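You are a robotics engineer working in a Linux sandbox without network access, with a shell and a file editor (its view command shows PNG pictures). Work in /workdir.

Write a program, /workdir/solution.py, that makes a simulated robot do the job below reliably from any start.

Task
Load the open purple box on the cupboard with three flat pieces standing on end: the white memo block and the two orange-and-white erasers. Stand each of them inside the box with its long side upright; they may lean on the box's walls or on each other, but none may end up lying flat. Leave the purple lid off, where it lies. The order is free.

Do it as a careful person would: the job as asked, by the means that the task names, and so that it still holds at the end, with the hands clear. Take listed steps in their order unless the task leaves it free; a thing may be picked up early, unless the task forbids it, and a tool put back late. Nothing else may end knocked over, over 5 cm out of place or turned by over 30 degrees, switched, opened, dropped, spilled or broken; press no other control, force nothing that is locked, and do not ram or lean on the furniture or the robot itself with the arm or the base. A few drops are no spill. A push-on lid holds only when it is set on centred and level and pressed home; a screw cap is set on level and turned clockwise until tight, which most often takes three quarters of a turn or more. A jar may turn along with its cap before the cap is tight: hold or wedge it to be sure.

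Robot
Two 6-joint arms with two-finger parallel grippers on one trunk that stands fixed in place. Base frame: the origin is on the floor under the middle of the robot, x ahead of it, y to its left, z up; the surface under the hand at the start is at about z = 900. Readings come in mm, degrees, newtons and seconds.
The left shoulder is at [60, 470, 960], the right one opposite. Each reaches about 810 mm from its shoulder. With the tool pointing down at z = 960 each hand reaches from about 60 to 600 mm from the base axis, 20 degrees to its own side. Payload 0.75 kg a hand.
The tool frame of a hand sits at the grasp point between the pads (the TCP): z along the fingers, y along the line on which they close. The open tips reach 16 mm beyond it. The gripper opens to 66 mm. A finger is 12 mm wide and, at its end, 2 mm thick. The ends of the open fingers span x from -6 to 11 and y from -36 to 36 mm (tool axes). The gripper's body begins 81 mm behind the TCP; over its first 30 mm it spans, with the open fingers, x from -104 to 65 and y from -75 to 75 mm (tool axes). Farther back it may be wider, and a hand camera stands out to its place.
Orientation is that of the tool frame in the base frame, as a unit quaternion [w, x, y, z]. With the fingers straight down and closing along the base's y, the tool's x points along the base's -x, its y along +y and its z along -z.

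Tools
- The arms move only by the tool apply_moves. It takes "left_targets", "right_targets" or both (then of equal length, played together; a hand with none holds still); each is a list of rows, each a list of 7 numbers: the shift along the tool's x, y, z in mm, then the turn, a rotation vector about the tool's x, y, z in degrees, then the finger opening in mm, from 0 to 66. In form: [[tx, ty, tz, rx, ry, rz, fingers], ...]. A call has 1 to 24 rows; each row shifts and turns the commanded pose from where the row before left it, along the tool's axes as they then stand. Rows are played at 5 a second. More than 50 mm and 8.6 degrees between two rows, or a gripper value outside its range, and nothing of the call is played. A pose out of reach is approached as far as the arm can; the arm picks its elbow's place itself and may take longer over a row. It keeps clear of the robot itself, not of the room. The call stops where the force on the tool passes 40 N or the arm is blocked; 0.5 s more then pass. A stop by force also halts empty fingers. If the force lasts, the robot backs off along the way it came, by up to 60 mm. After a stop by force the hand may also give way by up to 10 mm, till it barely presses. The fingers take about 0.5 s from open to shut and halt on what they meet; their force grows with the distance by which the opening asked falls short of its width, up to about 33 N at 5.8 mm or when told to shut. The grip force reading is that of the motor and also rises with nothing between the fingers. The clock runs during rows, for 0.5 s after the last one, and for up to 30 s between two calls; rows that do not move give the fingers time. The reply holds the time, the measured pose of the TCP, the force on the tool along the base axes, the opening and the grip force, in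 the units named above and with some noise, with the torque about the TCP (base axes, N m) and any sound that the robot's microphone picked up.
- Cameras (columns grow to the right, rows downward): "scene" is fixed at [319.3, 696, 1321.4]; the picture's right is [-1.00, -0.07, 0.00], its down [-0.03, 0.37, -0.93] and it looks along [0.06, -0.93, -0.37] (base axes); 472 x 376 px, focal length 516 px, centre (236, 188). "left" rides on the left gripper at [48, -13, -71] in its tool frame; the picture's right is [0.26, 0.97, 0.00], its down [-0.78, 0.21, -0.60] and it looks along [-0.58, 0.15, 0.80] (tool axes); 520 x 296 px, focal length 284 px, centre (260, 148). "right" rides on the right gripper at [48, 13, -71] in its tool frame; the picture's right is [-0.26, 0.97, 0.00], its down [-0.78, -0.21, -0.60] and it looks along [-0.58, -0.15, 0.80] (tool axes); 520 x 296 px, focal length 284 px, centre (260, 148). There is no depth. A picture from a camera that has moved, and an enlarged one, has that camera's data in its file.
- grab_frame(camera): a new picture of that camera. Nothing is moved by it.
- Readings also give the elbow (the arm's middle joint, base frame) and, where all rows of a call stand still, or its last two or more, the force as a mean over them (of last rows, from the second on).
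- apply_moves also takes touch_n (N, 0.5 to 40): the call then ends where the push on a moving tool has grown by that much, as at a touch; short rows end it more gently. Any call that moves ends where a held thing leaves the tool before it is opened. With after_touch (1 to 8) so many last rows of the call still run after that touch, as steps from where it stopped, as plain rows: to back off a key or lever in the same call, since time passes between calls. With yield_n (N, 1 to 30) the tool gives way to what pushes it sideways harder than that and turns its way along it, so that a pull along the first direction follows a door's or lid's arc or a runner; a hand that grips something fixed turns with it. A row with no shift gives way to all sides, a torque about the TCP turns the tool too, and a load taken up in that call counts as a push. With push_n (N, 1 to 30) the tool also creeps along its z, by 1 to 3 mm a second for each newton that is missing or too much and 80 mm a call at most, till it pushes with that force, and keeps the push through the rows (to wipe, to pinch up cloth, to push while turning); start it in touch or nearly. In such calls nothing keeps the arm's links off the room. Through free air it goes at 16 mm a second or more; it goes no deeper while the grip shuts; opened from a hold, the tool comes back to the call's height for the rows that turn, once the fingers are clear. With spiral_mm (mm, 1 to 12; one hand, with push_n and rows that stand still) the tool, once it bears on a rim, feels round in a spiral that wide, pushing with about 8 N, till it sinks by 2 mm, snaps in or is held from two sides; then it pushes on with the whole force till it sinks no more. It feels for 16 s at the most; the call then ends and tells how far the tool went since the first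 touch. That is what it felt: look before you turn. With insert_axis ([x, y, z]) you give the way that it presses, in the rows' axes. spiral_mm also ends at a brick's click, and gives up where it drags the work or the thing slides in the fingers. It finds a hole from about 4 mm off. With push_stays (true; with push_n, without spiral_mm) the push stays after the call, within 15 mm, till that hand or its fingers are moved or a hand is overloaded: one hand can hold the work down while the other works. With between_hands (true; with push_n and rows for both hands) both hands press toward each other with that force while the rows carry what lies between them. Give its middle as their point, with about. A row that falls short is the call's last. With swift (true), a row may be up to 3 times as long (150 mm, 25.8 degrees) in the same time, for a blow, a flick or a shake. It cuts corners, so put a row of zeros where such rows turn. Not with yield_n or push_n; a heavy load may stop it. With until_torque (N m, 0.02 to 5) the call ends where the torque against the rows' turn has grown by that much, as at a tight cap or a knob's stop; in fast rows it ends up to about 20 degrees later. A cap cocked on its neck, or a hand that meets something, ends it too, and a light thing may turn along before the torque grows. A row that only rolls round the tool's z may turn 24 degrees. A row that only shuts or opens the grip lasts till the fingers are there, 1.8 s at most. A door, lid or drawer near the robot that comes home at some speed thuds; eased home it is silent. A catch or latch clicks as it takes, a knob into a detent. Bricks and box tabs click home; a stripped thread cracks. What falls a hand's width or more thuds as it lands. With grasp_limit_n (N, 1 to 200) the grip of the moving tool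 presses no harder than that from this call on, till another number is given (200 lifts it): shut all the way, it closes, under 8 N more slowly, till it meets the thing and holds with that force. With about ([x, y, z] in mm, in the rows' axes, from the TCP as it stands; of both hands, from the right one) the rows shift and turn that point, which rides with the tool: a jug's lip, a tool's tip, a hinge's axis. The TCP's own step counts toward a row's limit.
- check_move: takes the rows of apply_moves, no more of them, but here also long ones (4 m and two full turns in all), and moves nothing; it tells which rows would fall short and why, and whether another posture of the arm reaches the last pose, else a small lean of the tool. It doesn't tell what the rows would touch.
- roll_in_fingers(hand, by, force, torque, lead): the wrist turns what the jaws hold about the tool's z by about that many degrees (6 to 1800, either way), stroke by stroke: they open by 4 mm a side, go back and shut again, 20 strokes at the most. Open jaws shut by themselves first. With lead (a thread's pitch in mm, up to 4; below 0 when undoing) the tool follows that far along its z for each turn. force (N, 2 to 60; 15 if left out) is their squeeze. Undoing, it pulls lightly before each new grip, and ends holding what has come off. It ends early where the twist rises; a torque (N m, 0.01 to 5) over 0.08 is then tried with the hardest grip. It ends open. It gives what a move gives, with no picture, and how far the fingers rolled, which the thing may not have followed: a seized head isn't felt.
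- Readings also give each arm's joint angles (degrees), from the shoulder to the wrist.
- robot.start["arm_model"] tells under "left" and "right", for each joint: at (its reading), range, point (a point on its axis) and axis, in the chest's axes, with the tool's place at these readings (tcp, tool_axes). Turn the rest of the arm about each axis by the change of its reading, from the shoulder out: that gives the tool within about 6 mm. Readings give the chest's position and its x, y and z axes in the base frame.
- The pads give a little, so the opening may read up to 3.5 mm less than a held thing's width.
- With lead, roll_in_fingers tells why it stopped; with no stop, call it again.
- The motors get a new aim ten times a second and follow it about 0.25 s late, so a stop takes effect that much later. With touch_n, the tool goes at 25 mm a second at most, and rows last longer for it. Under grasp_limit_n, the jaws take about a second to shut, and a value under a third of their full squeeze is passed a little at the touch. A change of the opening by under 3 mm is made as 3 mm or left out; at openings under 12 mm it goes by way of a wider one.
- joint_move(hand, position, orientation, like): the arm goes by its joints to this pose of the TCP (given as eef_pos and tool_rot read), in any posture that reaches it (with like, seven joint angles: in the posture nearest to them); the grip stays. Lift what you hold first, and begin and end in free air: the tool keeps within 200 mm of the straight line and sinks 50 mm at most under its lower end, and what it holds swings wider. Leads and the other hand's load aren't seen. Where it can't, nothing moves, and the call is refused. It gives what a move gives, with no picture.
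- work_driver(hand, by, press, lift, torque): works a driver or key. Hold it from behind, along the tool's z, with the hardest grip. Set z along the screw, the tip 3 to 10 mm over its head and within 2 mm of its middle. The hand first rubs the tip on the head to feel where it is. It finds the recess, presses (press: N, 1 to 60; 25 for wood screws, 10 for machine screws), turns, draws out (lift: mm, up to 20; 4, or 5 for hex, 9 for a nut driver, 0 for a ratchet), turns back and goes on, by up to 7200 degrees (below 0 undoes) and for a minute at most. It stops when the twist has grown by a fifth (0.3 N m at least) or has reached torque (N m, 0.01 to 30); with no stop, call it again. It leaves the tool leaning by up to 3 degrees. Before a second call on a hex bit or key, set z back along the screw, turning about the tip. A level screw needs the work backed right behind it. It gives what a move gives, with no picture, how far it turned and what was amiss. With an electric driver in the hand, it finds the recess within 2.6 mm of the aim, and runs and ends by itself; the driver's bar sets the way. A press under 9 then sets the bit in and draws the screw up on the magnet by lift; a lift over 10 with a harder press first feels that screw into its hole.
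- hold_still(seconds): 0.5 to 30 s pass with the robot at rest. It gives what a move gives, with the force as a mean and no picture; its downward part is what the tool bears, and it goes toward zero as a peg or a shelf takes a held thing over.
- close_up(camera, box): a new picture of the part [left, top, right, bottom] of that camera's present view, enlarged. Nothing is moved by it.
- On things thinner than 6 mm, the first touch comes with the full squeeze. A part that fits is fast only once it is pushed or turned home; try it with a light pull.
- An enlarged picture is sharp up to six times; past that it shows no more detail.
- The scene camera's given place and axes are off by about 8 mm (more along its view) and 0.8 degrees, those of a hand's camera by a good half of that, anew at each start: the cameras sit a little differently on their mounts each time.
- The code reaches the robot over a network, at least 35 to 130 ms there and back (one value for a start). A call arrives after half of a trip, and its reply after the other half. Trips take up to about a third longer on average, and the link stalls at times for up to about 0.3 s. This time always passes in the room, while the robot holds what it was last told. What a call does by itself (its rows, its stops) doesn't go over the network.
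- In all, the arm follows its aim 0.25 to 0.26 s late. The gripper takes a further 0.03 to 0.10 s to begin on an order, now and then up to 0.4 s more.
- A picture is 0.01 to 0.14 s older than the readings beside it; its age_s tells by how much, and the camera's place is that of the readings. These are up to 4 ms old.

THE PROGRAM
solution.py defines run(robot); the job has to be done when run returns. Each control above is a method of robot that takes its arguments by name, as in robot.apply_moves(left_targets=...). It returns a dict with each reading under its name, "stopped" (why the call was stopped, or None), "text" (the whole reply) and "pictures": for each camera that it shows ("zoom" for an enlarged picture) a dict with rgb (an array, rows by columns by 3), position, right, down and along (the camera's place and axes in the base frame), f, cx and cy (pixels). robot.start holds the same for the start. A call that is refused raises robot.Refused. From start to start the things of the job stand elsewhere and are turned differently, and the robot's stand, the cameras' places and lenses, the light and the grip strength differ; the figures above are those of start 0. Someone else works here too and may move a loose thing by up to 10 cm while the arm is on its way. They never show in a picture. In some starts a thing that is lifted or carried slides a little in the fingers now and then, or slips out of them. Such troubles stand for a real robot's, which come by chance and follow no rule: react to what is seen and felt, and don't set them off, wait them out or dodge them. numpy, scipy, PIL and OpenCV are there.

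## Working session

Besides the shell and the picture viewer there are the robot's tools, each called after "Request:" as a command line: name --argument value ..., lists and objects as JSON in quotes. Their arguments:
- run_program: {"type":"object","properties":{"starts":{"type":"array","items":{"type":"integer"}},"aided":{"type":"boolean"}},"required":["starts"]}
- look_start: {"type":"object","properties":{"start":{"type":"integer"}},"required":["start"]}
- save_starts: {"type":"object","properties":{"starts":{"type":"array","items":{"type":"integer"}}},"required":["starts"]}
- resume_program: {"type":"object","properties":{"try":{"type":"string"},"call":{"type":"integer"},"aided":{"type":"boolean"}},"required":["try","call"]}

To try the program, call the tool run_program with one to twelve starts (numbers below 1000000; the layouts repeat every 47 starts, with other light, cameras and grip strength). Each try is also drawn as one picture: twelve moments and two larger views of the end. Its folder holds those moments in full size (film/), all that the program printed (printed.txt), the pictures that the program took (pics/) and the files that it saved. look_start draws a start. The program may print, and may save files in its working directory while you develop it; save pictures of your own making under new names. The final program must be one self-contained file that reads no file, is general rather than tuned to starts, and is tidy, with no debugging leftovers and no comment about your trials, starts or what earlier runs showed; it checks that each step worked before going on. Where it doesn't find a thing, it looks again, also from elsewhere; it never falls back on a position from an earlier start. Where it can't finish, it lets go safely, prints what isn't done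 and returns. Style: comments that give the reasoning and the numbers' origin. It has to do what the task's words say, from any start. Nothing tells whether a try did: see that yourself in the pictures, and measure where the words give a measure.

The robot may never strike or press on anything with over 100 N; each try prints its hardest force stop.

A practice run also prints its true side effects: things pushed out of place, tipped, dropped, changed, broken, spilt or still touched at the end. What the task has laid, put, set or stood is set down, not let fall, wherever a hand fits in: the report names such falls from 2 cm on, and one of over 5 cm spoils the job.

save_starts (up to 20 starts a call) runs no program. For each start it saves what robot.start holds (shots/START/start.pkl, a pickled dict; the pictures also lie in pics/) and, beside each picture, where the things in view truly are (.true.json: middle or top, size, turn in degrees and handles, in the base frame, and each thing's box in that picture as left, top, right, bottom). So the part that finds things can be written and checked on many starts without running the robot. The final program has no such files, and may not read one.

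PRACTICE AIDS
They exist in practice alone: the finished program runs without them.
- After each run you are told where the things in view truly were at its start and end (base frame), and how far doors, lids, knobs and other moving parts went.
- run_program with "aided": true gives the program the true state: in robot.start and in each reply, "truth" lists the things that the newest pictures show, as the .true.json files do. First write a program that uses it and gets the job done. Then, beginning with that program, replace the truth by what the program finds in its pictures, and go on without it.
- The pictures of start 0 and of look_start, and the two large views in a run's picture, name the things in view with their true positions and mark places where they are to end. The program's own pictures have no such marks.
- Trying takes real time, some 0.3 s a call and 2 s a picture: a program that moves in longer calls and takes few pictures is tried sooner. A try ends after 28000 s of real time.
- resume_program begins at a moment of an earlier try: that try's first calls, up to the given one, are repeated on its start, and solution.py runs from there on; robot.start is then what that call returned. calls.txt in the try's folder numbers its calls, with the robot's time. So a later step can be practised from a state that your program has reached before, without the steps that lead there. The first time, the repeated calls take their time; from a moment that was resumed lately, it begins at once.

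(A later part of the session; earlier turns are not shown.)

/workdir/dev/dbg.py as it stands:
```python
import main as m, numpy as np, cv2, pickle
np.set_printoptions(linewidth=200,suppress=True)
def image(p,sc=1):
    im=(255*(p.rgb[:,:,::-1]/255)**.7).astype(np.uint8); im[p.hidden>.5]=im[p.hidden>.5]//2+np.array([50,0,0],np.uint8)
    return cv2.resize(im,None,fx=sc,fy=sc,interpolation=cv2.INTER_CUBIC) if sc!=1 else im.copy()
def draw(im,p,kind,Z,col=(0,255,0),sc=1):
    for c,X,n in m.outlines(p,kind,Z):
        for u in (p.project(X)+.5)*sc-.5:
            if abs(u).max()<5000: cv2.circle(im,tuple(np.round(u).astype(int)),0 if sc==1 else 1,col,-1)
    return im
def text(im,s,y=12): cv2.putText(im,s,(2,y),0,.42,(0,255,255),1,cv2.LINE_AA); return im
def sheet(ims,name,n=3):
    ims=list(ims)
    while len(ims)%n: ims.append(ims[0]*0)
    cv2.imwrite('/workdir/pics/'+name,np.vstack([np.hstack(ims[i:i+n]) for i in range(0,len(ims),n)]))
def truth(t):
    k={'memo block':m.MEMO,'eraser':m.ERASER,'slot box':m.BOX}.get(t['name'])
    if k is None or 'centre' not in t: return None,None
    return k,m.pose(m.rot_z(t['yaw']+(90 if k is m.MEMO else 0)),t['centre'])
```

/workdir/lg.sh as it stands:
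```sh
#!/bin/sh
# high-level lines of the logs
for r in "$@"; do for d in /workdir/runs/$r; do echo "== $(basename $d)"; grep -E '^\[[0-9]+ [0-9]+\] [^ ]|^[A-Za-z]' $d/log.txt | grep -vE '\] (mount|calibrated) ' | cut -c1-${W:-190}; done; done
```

Request:
run_program --starts '[8,9,16,4]' --aided true

```text
start 8: the program ran to its end; ended at 299 s after 276 calls; force stops 0; side effects: none; picture: runs/020_start8/film.png
truly, at the start (base frame, mm): memo block middle [602.0, 280.0, 907.0], turned -180.0 degrees; eraser middle [402.0, 119.0, 906.0], turned -102.0 degrees; eraser middle [345.0, 78.0, 906.0], turned -53.0 degrees; notebook middle [580.0, 480.0, 906.0], turned 90.0 degrees; slotted lid middle [580.0, -90.0, 904.0], turned 0.0 degrees; book middle [543.0, 626.0, 1017.0], turned -90.0 degrees; book middle [543.0, 663.0, 1017.0], turned -90.0 degrees; slot box middle [640.0, 99.0, 929.0], turned 53.0 degrees; glue stick middle [380.0, 700.0, 948.0], turned 0.0 degrees; book middle [543.0, 700.0, 1017.0], turned -90.0 degrees
truly, at the end (base frame, mm): memo block middle [641.0, 98.0, 945.0], turned 53.0 degrees; eraser middle [673.0, 87.0, 935.0], turned 137.0 degrees; eraser middle [647.0, 75.0, 935.0], turned 137.0 degrees; book middle [543.0, 626.0, 1017.0], turned -90.0 degrees; glue stick middle [380.0, 700.0, 948.0], turned 0.0 degrees; notebook middle [580.0, 480.0, 906.0], turned 90.0 degrees; book middle [543.0, 663.0, 1017.0], turned -90.0 degrees; book middle [543.0, 700.0, 1017.0], turned -90.0 degrees
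truly, parts that move: right cupboard door slides from 0 (shut) to 335 (open) mm: 0 at the start, 0 to 0 on the way, 0 at the end
All three pieces were stood in the box. The last look did not show one eraser. The last look did not show one eraser.
done t 299.2 calls 276

start 9: the program ran to its end; ended at 369 s after 346 calls; force stops 0; side effects: none; picture: runs/020_start9/film.png
truly, at the start (base frame, mm): memo block middle [561.0, 195.0, 907.0], turned -107.0 degrees; eraser middle [409.0, 162.0, 906.0], turned -124.0 degrees; eraser middle [511.0, -184.0, 906.0], turned -17.0 degrees; glue stick middle [430.0, 650.0, 948.0], turned 0.0 degrees; book middle [593.0, 650.0, 1017.0], turned -90.0 degrees; book middle [593.0, 613.0, 1017.0], turned -90.0 degrees; book middle [593.0, 576.0, 1017.0], turned -90.0 degrees; slot box middle [560.0, 88.0, 929.0], turned -93.0 degrees; slotted lid middle [630.0, -140.0, 904.0], turned 0.0 degrees
truly, at the end (base frame, mm): memo block middle [574.0, 89.0, 945.0], turned 97.0 degrees; slot box top [559.0, 88.0, 904.0], turned -93.0 degrees; eraser middle [539.0, 53.0, 935.0], turned 144.0 degrees; eraser middle [593.0, 90.0, 935.0], turned -35.0 degrees; glue stick middle [430.0, 650.0, 948.0], turned 0.0 degrees; book middle [593.0, 576.0, 1017.0], turned -90.0 degrees; book middle [593.0, 613.0, 1017.0], turned -90.0 degrees; notebook middle [630.0, 430.0, 906.0], turned 90.0 degrees; book middle [593.0, 650.0, 1017.0], turned -90.0 degrees
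All three pieces were stood in the box.
done t 369.2 calls 346

start 16: the program ran to its end; ended at 531 s after 455 calls; force stops 1, the hardest at 40 N; side effects: none; picture: runs/020_start16/film.png
truly, at the start (base frame, mm): memo block middle [474.0, 80.0, 907.0], turned -68.0 degrees; eraser middle [376.0, -69.0, 906.0], turned -45.0 degrees; eraser middle [553.0, -156.0, 906.0], turned -167.0 degrees; glue stick middle [380.0, 500.0, 948.0], turned 0.0 degrees; book middle [543.0, 500.0, 1017.0], turned -90.0 degrees; book middle [543.0, 463.0, 1017.0], turned -90.0 degrees; book middle [543.0, 426.0, 1017.0], turned -90.0 degrees; slotted lid middle [580.0, -290.0, 904.0], turned 0.0 degrees; slot box middle [661.0, -133.0, 929.0], turned -167.0 degrees
truly, at the end (base frame, mm): memo block middle [671.0, -132.0, 945.0], turned 103.0 degrees; eraser middle [686.0, -100.0, 935.0], turned -161.0 degrees; eraser middle [696.0, -139.0, 935.0], turned 19.0 degrees; glue stick middle [380.0, 500.0, 948.0], turned 0.0 degrees; book middle [543.0, 426.0, 1017.0], turned -90.0 degrees; book middle [543.0, 463.0, 1017.0], turned -90.0 degrees; book middle [543.0, 500.0, 1017.0], turned -90.0 degrees; notebook middle [580.0, 280.0, 906.0], turned 90.0 degrees; slotted lid middle [580.0, -290.0, 904.0], turned 0.0 degrees
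Trouble: the right arm stopped: stopped in row 7 (right hand): the held thing left the tool; the commanded pose is now the measured one.
Trouble: the right arm stopped: stopped in row 7 (right hand): the held thing left the tool; the commanded pose is now the measured one.
Trouble: the right arm stopped: stopped in row 4 (right hand): the force on the tool passed its limit at 40 N (the readings are from after the stop); the commanded pose is now the measured one.
Trouble: the right arm stopped: stopped in row 7 (right hand): the held thing left the tool; the commanded pose is now the measured one.
All three pieces were stood in the box. The last look did not show one eraser. The last look did not show one eraser. The last look did not show one memo block.
done t 530.6 calls 455

start 4: the program ran to its end; ended at 512 s after 434 calls; force stops 0; side effects: none; picture: runs/020_start4/film.png
truly, at the start (base frame, mm): memo block middle [701.0, 161.0, 907.0], turned 58.0 degrees; eraser middle [433.0, 63.0, 906.0], turned 173.0 degrees; eraser middle [445.0, -32.0, 906.0], turned 88.0 degrees; slot box middle [639.0, 8.0, 929.0], turned 46.0 degrees; slotted lid middle [630.0, -240.0, 904.0], turned 0.0 degrees
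truly, at the end (base frame, mm): memo block middle [657.0, -18.0, 945.0], turned -134.0 degrees; eraser middle [611.0, 8.0, 935.0], turned -95.0 degrees; eraser middle [626.0, -6.0, 935.0], turned -95.0 degrees; book middle [593.0, 476.0, 1017.0], turned -90.0 degrees; book middle [593.0, 513.0, 1017.0], turned -90.0 degrees; notebook middle [630.0, 330.0, 906.0], turned 90.0 degrees
truly, parts that move: right cupboard door slides from 0 (shut) to 335 (open) mm: 0 at the start, 0 to 0 on the way, 0 at the end
Trouble: the eraser is no longer where it was.
Trouble: there is no way into the box with the memo block as it is held.
Trouble: there is no way into the box with the memo block as it is held.
All three pieces were stood in the box. The last look did not show one memo block. The last look did not show one eraser. The last look did not show one eraser.
done t 512.3 calls 434
```

```bash
cd /workdir; W=150 ./lg.sh '020_*'
```

```text
== 020_start16
[94 100] PICK eraser right -1 35 cost 1.0
[120 138] STOP time_s: 137.8
left_eef_pos: [270.5, 379.1, 1162.7]
left_tool_rot: [-0.005, 0.163, 0.987, -0.007]
left_ft_force: [0.2, 0.5, 0.7]
left_moment: [0.08, -0.06, 0.02]
left_opening: 66.0
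left_finger_force: 0.0
left_joint angles: [22.5, -21.0, 0.0, 91.4, 1.0, 110.0, 4.0]
left_elbow: [12.0, 490.0, 1260.9]
right_eef_pos: [519.3, -160.8, 1033.7]
right_tool_rot: [0.301, -0.103, 0.947, 0.033]
right_ft_force: [4.7, 3.3, 3.3]
right_moment: [-0.05, 0.2, -0.03]
right_opening: 0.0
right_finger_force: 5.9
right_joint angles: [39.4, 18.1, 0.0, 77.6, -19.0, 53.6, 34.1]
right_elbow: [176.0, -375.0, 1227.0]
right jo
[120 138] TROUBLE in send the right arm stopped: stopped in row 7 (right hand): the held thing left the tool; the commanded pose is now the measured o
[120 138] RECOVER m[474,80,907] t0; e[376,-69,906] t0; e[497,-192,906] t0;
[127 146] PICK eraser right -1 40 cost 0.9
[143 171] hold#57 False 0.72/0.61 [0. 0. 0. 0. 0. 0.] at [ 495.  -191.3  905.3] yaw -167.0 tilt 0.6 w 20.8 m[474,80,907] t0; e[376,-69,906] t0; e[498,
[145 175] STOP time_s: 175.3
left_eef_pos: [270.1, 379.0, 1162.8]
left_tool_rot: [-0.005, 0.163, 0.987, -0.008]
left_ft_force: [0.1, -0.3, -0.1]
left_moment: [-0.01, 0.01, 0.02]
left_opening: 66.0
left_finger_force: 0.0
left_joint angles: [22.5, -21.1, 0.0, 91.4, 1.1, 110.0, 4.0]
left_elbow: [12.0, 490.0, 1260.9]
right_eef_pos: [467.6, -200.1, 1033.7]
right_tool_rot: [0.337, -0.1, 0.936, 0.034]
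right_ft_force: [-3.5, -3.0, -3.2]
right_moment: [0.26, -0.29, 0.19]
right_opening: 0.0
right_finger_force: 5.4
right_joint angles: [40.8, 4.1, 0.0, 98.8, -26.2, 44.3, 42.2]
right_elbow: [120.8, -417.0, 1255.1]
right 
[145 175] TROUBLE in send the right arm stopped: stopped in row 7 (right hand): the held thing left the tool; the commanded pose is now the measured o
[145 175] RECOVER m[474,80,907] t0; e[376,-69,906] t0; e[426,-228,906] t180;
[152 183] PICK eraser right -1 40 cost 0.9
[182 227] LOOK FAILED #77 box
[183 227] lacks#78 False
[189 237] lowered [-0.5  1.   1.   0.  -0.5 -0.2]
[189 237] let go [ 694.5 -137.9  935.6] yaw 19.9 tilt 87.0 q [45. 42.]
[198 246] PUT done m[474,80,907] t0; e[376,-69,906] t0; e[696,-139,935] t90;
[198 246] PICK eraser right 1 35 cost 1.8
[231 292] LOOK FAILED #100 box
[232 292] lacks#101 False
[238 301] lowered [ 1.1 -0.1 -0.1  0.4 -0.6  0.2]
[238 301] let go [685.1 -98.1 934.7] yaw -153.5 tilt 87.2 q [49. 32.]
[247 309] PUT done m[474,80,907] t0; e[686,-100,935] t90; e[696,-139,935] t90;
[247 309] PICK memo block right 1 35 cost -0.5
[269 332] STOP time_s: 332.5
left_eef_pos: [270.1, 379.3, 1162.8]
left_tool_rot: [-0.004, 0.163, 0.987, -0.008]
left_ft_force: [-0.6, 0.8, -0.2]
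left_moment: [-0.01, 0.02, -0.01]
left_opening: 66.0
left_finger_force: 0.1
left_joint angles: [22.5, -21.1, 0.0, 91.4, 1.1, 110.0, 4.0]
left_elbow: [12.0, 490.0, 1260.9]
right_eef_pos: [434.9, 42.9, 1038.4]
right_tool_rot: [0.297, -0.209, 0.931, 0.042]
right_ft_force: [-16.2, -28.7, -11.8]
right_moment: [0.17, -0.27, 0.15]
right_opening: 57.0
right_finger_force: 25.5
right_joint angles: [60.5, 43.8, 0.0, 33.3, -22.3, 75.8, 35.4]
right_elbow: [183.9, -251.9, 1135.0]
[269 332] TROUBLE in send the right arm stopped: stopped in row 4 (right hand): the force on the tool passed its limit at 40 N (the readings are from 
[269 332] RECOVER m[465,55,1027] t3; e[686,-100,935] t90; e[696,-139,935] t90;
[271 335] LAY [440.   68.5 919.4]
[277 342] lowered [-1.1  0.3  0.2 -0.4  0.2  0.1]
[277 342] let go [468.4  80.1 907.4] yaw 21.1 tilt 0.8 q [44. 60.]
[286 354] PICK memo block right 1 35 cost -0.5
[306 374] STOP time_s: 373.5
left_eef_pos: [270.1, 379.3, 1162.8]
left_tool_rot: [-0.004, 0.163, 0.987, -0.008]
left_ft_force: [-0.1, 0.5, -1.0]
left_moment: [-0.04, 0.01, 0.03]
left_opening: 66.0
left_finger_force: 0.0
left_joint angles: [22.5, -21.1, 0.0, 91.4, 1.1, 110.0, 4.0]
left_elbow: [12.0, 490.0, 1260.9]
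right_eef_pos: [427.1, 49.8, 1035.9]
right_tool_rot: [0.295, -0.177, 0.937, 0.056]
right_ft_force: [10.7, 19.6, 7.7]
right_moment: [-0.3, 0.33, -0.12]
right_opening: 25.7
right_finger_force: 0.0
right_joint angles: [61.4, 44.2, 0.0, 33.0, -22.3, 75.7, 40.4]
right_elbow: [180.9, -249.2, 1133.0]
right
[306 374] TROUBLE in send the right arm stopped: stopped in row 7 (right hand): the held thing left the tool; the commanded pose is now the measured o
[306 374] RECOVER m[381,24,907] t0; e[686,-100,935] t90; e[696,-139,935] t90;
[320 387] PICK memo block right 1 35 cost -0.6
[345 418] hold#146 True 0.95/0.81 [ 1.1 -0.2  1.6  0.2  3.1  0.2] at [ 602.  -145.3 1034.6] yaw 33.2 tilt 91.4 w 57.0 m[606,-146,1035] t91; e[686,-100
[346 418] LOOK FAILED #147 box
[346 418] FIND BOX
[348 421] LOOK FAILED #148 box
[350 424] LOOK FAILED #149 box
[352 426] LOOK FAILED #150 box
[354 428] LOOK FAILED #151 box
[356 431] LOOK FAILED #152 box
[358 434] LOOK FAILED #153 box
[365 441] hold#157 True 0.99/0.80 [-5.3 -0.   7.2  0.2  2.9 -0.1] at [ 660.1 -130.3 1003.7] yaw 20.0 tilt 90.6 w 57.0 m[664,-131,1004] t91; e[686,-100
[376 454] lowered [ 2.7 -1.2  6.5  0.1 -0.5  0.1]
[376 454] let go [ 674.  -130.1  951.8] yaw -167.3 tilt 88.6 q [45. 47.]
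[385 463] standing#163 False memo 0.47/1.00 [ 672.5 -130.3  945.1] lean 0
[418 490] inspected, unseen ['memo block']
[418 490] PUT done m[671,-132,945] t90; e[686,-100,935] t90; e[696,-139,935] t90;
[451 524] inspected, unseen ['eraser', 'eraser', 'memo block']
== 020_start4
[81 82] PICK eraser left -1 35 cost 3.4
[92 102] LOOK FAILED #35 eraser
[92 102] TROUBLE in pick the eraser is no longer where it was
[92 102] RECOVER m[701,161,907] t0; e[480,28,906] t0; e[445,-32,906] t0;
[101 114] PICK eraser left -1 35 cost 3.5
[137 162] lowered [-0.6 -0.6  0.6 -0.1  0.2  0.1]
[137 162] let go [627.9  -5.2 935.2] yaw 41.0 tilt 90.0 q [43. 36.]
[146 172] PUT done m[701,161,907] t0; e[480,28,906] t0; e[626,-6,935] t90;
[146 172] PICK eraser left -1 35 cost 4.5
[176 205] hold#78 False 0.38/0.53 [0. 0. 0. 0. 0. 0.] at [ 604.    16.6 1000.1] yaw -44.8 tilt 86.5 w 20.9 m[701,161,907] t0; e[602,16,999] t87; e[626
[186 217] lowered [ 0.7 -1.2  0.7 -0.6 -0.4  0.1]
[186 217] let go [614.5   8.6 935.6] yaw -41.0 tilt 87.2 q [49. 35.]
[195 227] PUT done m[701,161,907] t0; e[611,8,935] t90; e[626,-6,935] t90;
[195 227] PICK memo block left -1 30 cost 4.2
[222 260] hold#97 True 1.00/0.80 [ 0.2  0.1  6.4 -0.1  8.   0.1] at [ 605.    32.5 1024.8] yaw 144.3 tilt 97.6 w 56.9 m[603,32,1026] t98; e[611,8,935]
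[224 260] TROUBLE in put there is no way into the box with the memo block as it is held
[224 260] RECOVER m[603,32,1026] t98; e[611,8,935] t90; e[626,-6,935] t90;
[225 263] LAY [675.6 178.9 920.6]
[233 278] lowered [ 0.6 -0.5 -0.6 -0.1 -0.4 -0. ]
[233 278] let go [706.5 159.3 912.2] yaw 147.9 tilt 7.4 q [28. 66.]
[242 288] PICK memo block left -1 30 cost 4.6
[265 313] hold#116 True 1.00/0.80 [-0.3 -0.1  2.   0.4  2.3  0.3] at [ 601.7   33.6 1027.6] yaw 151.2 tilt 91.8 w 56.9 m[600,33,1029] t92; e[611,8,935
[267 313] TROUBLE in put there is no way into the box with the memo block as it is held
[267 313] RECOVER m[600,33,1029] t92; e[611,8,935] t90; e[626,-6,935] t90;
[268 317] LAY [678.5 176.6 920.2]
[272 325] hold#120 False None [0. 0. 0. 0. 0. 0.] at [ 666.9  177.2 1023.6] yaw 147.9 tilt 2.4 w 56.9 m[670,173,1014] t14; e[611,8,935] t90; e[626,-6,
[275 331] lowered [ 0.4  0.6 -1.5  0.3 -0.3 -0.1]
[275 331] let go [708.5 159.  907.3] yaw 148.2 tilt 2.2 q [26. 66.]
[310 368] PICK memo block left -1 40 cost 0.3
[328 390] hold#138 True 0.95/0.81 [0.2 2.2 0.4 0.4 0.2 0.8] at [717.8 155.8 906.9] yaw 147.4 tilt 0.3 w 57.2 m[716,155,907] t0; e[611,8,935] t90; e[62
[332 394] hold#140 False None [0. 0. 0. 0. 0. 0.] at [ 701.3  159.9 1021.9] yaw 147.1 tilt 0.5 w 57.2 m[699,159,1025] t0; e[611,8,935] t90; e[626,-6,9
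[332 394] LAY [643.1 192.5 919.5]
[335 396] hold#142 False None [0. 0. 0. 0. 0. 0.] at [ 664.2  173.7 1027.3] yaw 139.0 tilt 0.5 w 57.2 m[662,173,1027] t0; e[611,8,935] t90; e[626,-6,9
[339 403] lowered [-0.2 -0.6 -0.4 -0.5 -0.5 -0.1]
[339 403] let go [669.  169.2 907.2] yaw 138.8 tilt 0.7 q [68. 37.]
[347 413] PICK memo block left -1 30 cost 2.0
[381 450] LOOK FAILED #162 box
[382 450] lacks#163 False
[387 458] lowered [-0.1  0.2  0.1  0.1 -0.3 -0.2]
[387 458] let go [658.9 -17.4 944.5] yaw -155.1 tilt 90.1 q [31. 33.]
[396 467] PUT done m[657,-18,945] t90; e[611,8,935] t90; e[626,-6,935] t90;
[430 505] inspected, unseen ['memo block', 'eraser', 'eraser']
== 020_start8
[96 98] PICK eraser left 1 35 cost 0.6
[129 142] LOOK FAILED #57 box
[130 142] lacks#58 False
[137 152] lowered [-0.3  1.1  0.1  0.1 -0.1 -0.2]
[137 152] let go [671.8  88.5 934.5] yaw 141.9 tilt 86.5 q [48. 35.]
[146 161] PUT done m[602,280,907] t0; e[673,87,935] t90; e[345,78,906] t0;
[146 161] PICK eraser left 1 35 cost 1.9
[160 177] hold#70 True 0.89/0.68 [-2.7  1.3  3.1 -0.3 -0.8  0.3] at [346.9  76.7 904.4] yaw -52.2 tilt 1.3 w 20.9 m[602,280,907] t0; e[673,87,935] t90
[169 190] hold#75 True 0.99/0.66 [ 1.5 -0.5 -2.3 -1.1  0.5 -0.7] at [ 576.   111.6 1066. ] yaw 177.1 tilt 86.7 w 20.9 m[602,280,907] t0; e[673,87,935]
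[182 202] lowered [-0.  -0.8 -0.5  0.2 -0.5 -0.4]
[182 202] let go [646.   77.  934.5] yaw 147.0 tilt 86.8 q [56. 32.]
[191 210] PUT done m[602,280,907] t0; e[673,87,935] t90; e[647,75,935] t90;
[191 210] PICK memo block left -1 35 cost 0.1
[215 239] hold#98 True 0.96/0.80 [ 1.1  0.4  0.9 -0.4  2.7 -0.2] at [ 610.7  183.6 1036.6] yaw 109.3 tilt 90.8 w 57.1 m[613,182,1036] t91; e[673,87,93
[228 251] lowered [-0.   0.3 -0.1 -0.5 -0.1  0.2]
[228 251] let go [640.1  99.8 944.5] yaw -24.4 tilt 88.3 q [64. 27.]
[237 259] PUT done m[641,98,945] t90; e[673,87,935] t90; e[647,75,935] t90;
[245 261] standing#114 False eras None [672.8  87.6 932.9] lean 1
[246 261] standing#115 False eras None [646.1  76.8 935. ] lean 1
[272 293] inspected, unseen ['eraser', 'eraser']
== 020_start9
[68 65] LOOK FAILED #25 box
[114 110] PICK eraser left 1 35 cost 0.6
[130 133] hold#55 False 0.53/0.39 [0. 0. 0. 0. 0. 0.] at [399.5 161.1 905.5] yaw -124.4 tilt 1.1 w 21.1 m[561,195,907] t0; e[409,162,906] t0; e[511,-1
[134 137] hold#57 True 0.91/0.74 [ 2.1 -0.7 -2.3 -1.3  0.5 -1.8] at [ 403.3  165.4 1023.2] yaw -122.8 tilt 0.9 w 21.1 m[561,195,907] t0; e[411,163,102
[146 151] LOOK FAILED #65 box
[147 151] lacks#66 False
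[152 159] lowered [ 0.1 -0.1 -0.1 -0.5 -0.3 -0.1]
[152 159] let go [532.9  56.1 934.5] yaw 81.2 tilt 87.0 q [60. 60.]
[161 167] PUT done m[561,195,907] t0; e[539,53,935] t90; e[511,-184,906] t0;
[187 195] PICK eraser right 1 20 cost 0.0
[207 221] LAY [ 441.6 -150.1  919.6]
[216 236] lowered [ 0.1 -0.7 -1.1  0.4  0.3  0. ]
[216 236] let go [ 430.3 -130.2  905.3] yaw 120.0 tilt 1.3 q [76. 73.]
[224 244] PICK eraser left -1 35 cost 0.9
[246 272] hold#102 False 0.46/0.63 [0. 0. 0. 0. 0. 0.] at [ 421.1 -110.6 1021.1] yaw 120.5 tilt 0.6 w 21.1 m[561,195,907] t0; e[539,53,935] t90; e[426
[258 284] LOOK FAILED #110 box
[259 284] lacks#111 False
[264 292] lowered [ 0.2 -0.4 -0.1  0.2 -0.4 -0. ]
[264 292] let go [586.2  94.3 934.6] yaw -35.0 tilt 86.8 q [82. 17.]
[273 300] PUT done m[561,195,907] t0; e[539,53,935] t90; e[592,90,935] t90;
[273 300] PICK memo block left -1 35 cost -0.4
[293 320] hold#125 False 0.70/0.81 [0. 0. 0. 0. 0. 0.] at [ 548.2  198.2 1026. ] yaw 164.0 tilt 0.6 w 57.1 m[555,195,1027] t0; e[539,53,935] t90; e[59
[300 329] LOOK FAILED #129 box
[300 329] FIND BOX
[303 331] LOOK FAILED #131 box
[305 334] LOOK FAILED #132 box
[307 336] LOOK FAILED #133 box
[323 352] lowered [ 0.  -1.2 -0.8  0.1 -0.4 -0.4]
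[323 352] let go [567.4  92.5 943.8] yaw 4.0 tilt 88.4 q [65. 54.]
[332 361] PUT done m[574,89,945] t90; e[539,53,935] t90; e[593,90,935] t90;
[342 363] inspected, unseen []
```

```bash
cd /workdir/dev; cat show.py; python3 show.py 020_start9 55 102 125 129 131 020_start4 78 120 140 020_start16 57 147 148 163
```

```text
"show.py run ids... [run ids...]: pictures with their fits"
from dbg import *
import sys
KINDS={k.name:k for k in(m.BOX,m.MEMO,m.ERASER)}
def load(run): return pickle.load(open(f'/workdir/runs/{run}/log.pkl','rb'))
def pic(d):
    p=m.Picture(d['shot'],d['cast']); p.hidden=d['hidden'].astype(np.float32); p.camera=d['camera']; p.joints=d['joints']; return p
if __name__=='__main__':
    ims=[]
    for a in sys.argv[1:]:
        if 'start' in a: L=load(a); continue
        x=a.split('-')
        for i in range(int(x[0]),int(x[-1])+1):
            if i>=len(L['pics']): continue
            p=pic(L['pics'][i]); im=image(p); s='#%d c%d'%(i,L['pics'][i]['call'])
            for f in [f for f in L['fits'] if f['id']==i][:3]:
                k=KINDS[f['kind']]; draw(im,p,k,f['guess'],(0,0,255))
                if f['fit']: draw(im,p,k,f['fit'][0]); s+=' %.2f/%.2f'%f['fit'][2:4]
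                else: s+=' None'
            ims.append(text(im,s))
    sheet(ims,'m1.png')
```

View /workdir/pics/m1.png

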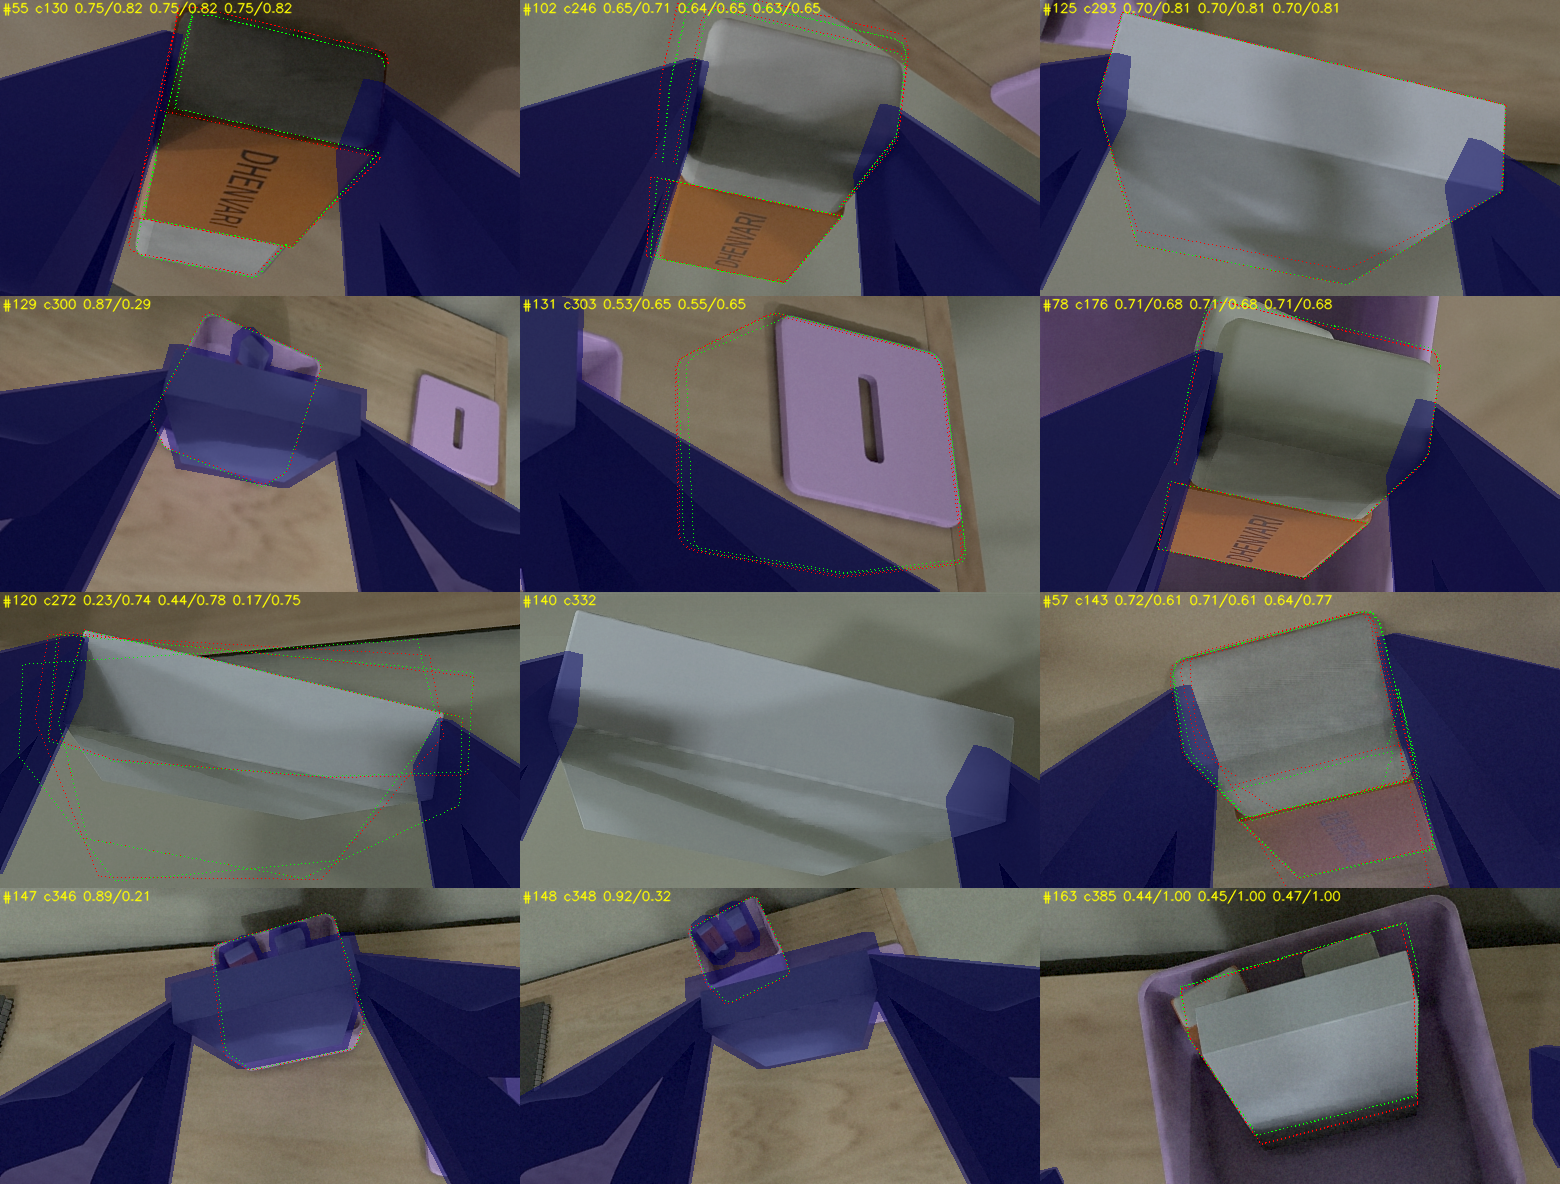

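```bash
cd /workdir; ls; wc -l src/*; cat build.sh; cat dev/wrapper.py; ls runs | tail -5
```

```text
build.sh
chk.py
dev
lg.sh
mont.py
pics
runs
shots
solution.py
src
src_v1
start0
summ.py
tile.py
  101 src/a_head.py
   60 src/b_shapes.py
  309 src/c_vision.py
  230 src/d_arm.py
   83 src/e_world.py
  272 src/f_plan.py
  273 src/g_scout.py
  362 src/h_job.py
 1690 total
#!/bin/sh
cd /workdir && cat src/[a-z]_*.py > dev/main.py
import sys; sys.path.insert(0,'/workdir/dev')
from wrap import run
019_start7
020_start16
020_start4
020_start8
020_start9
```

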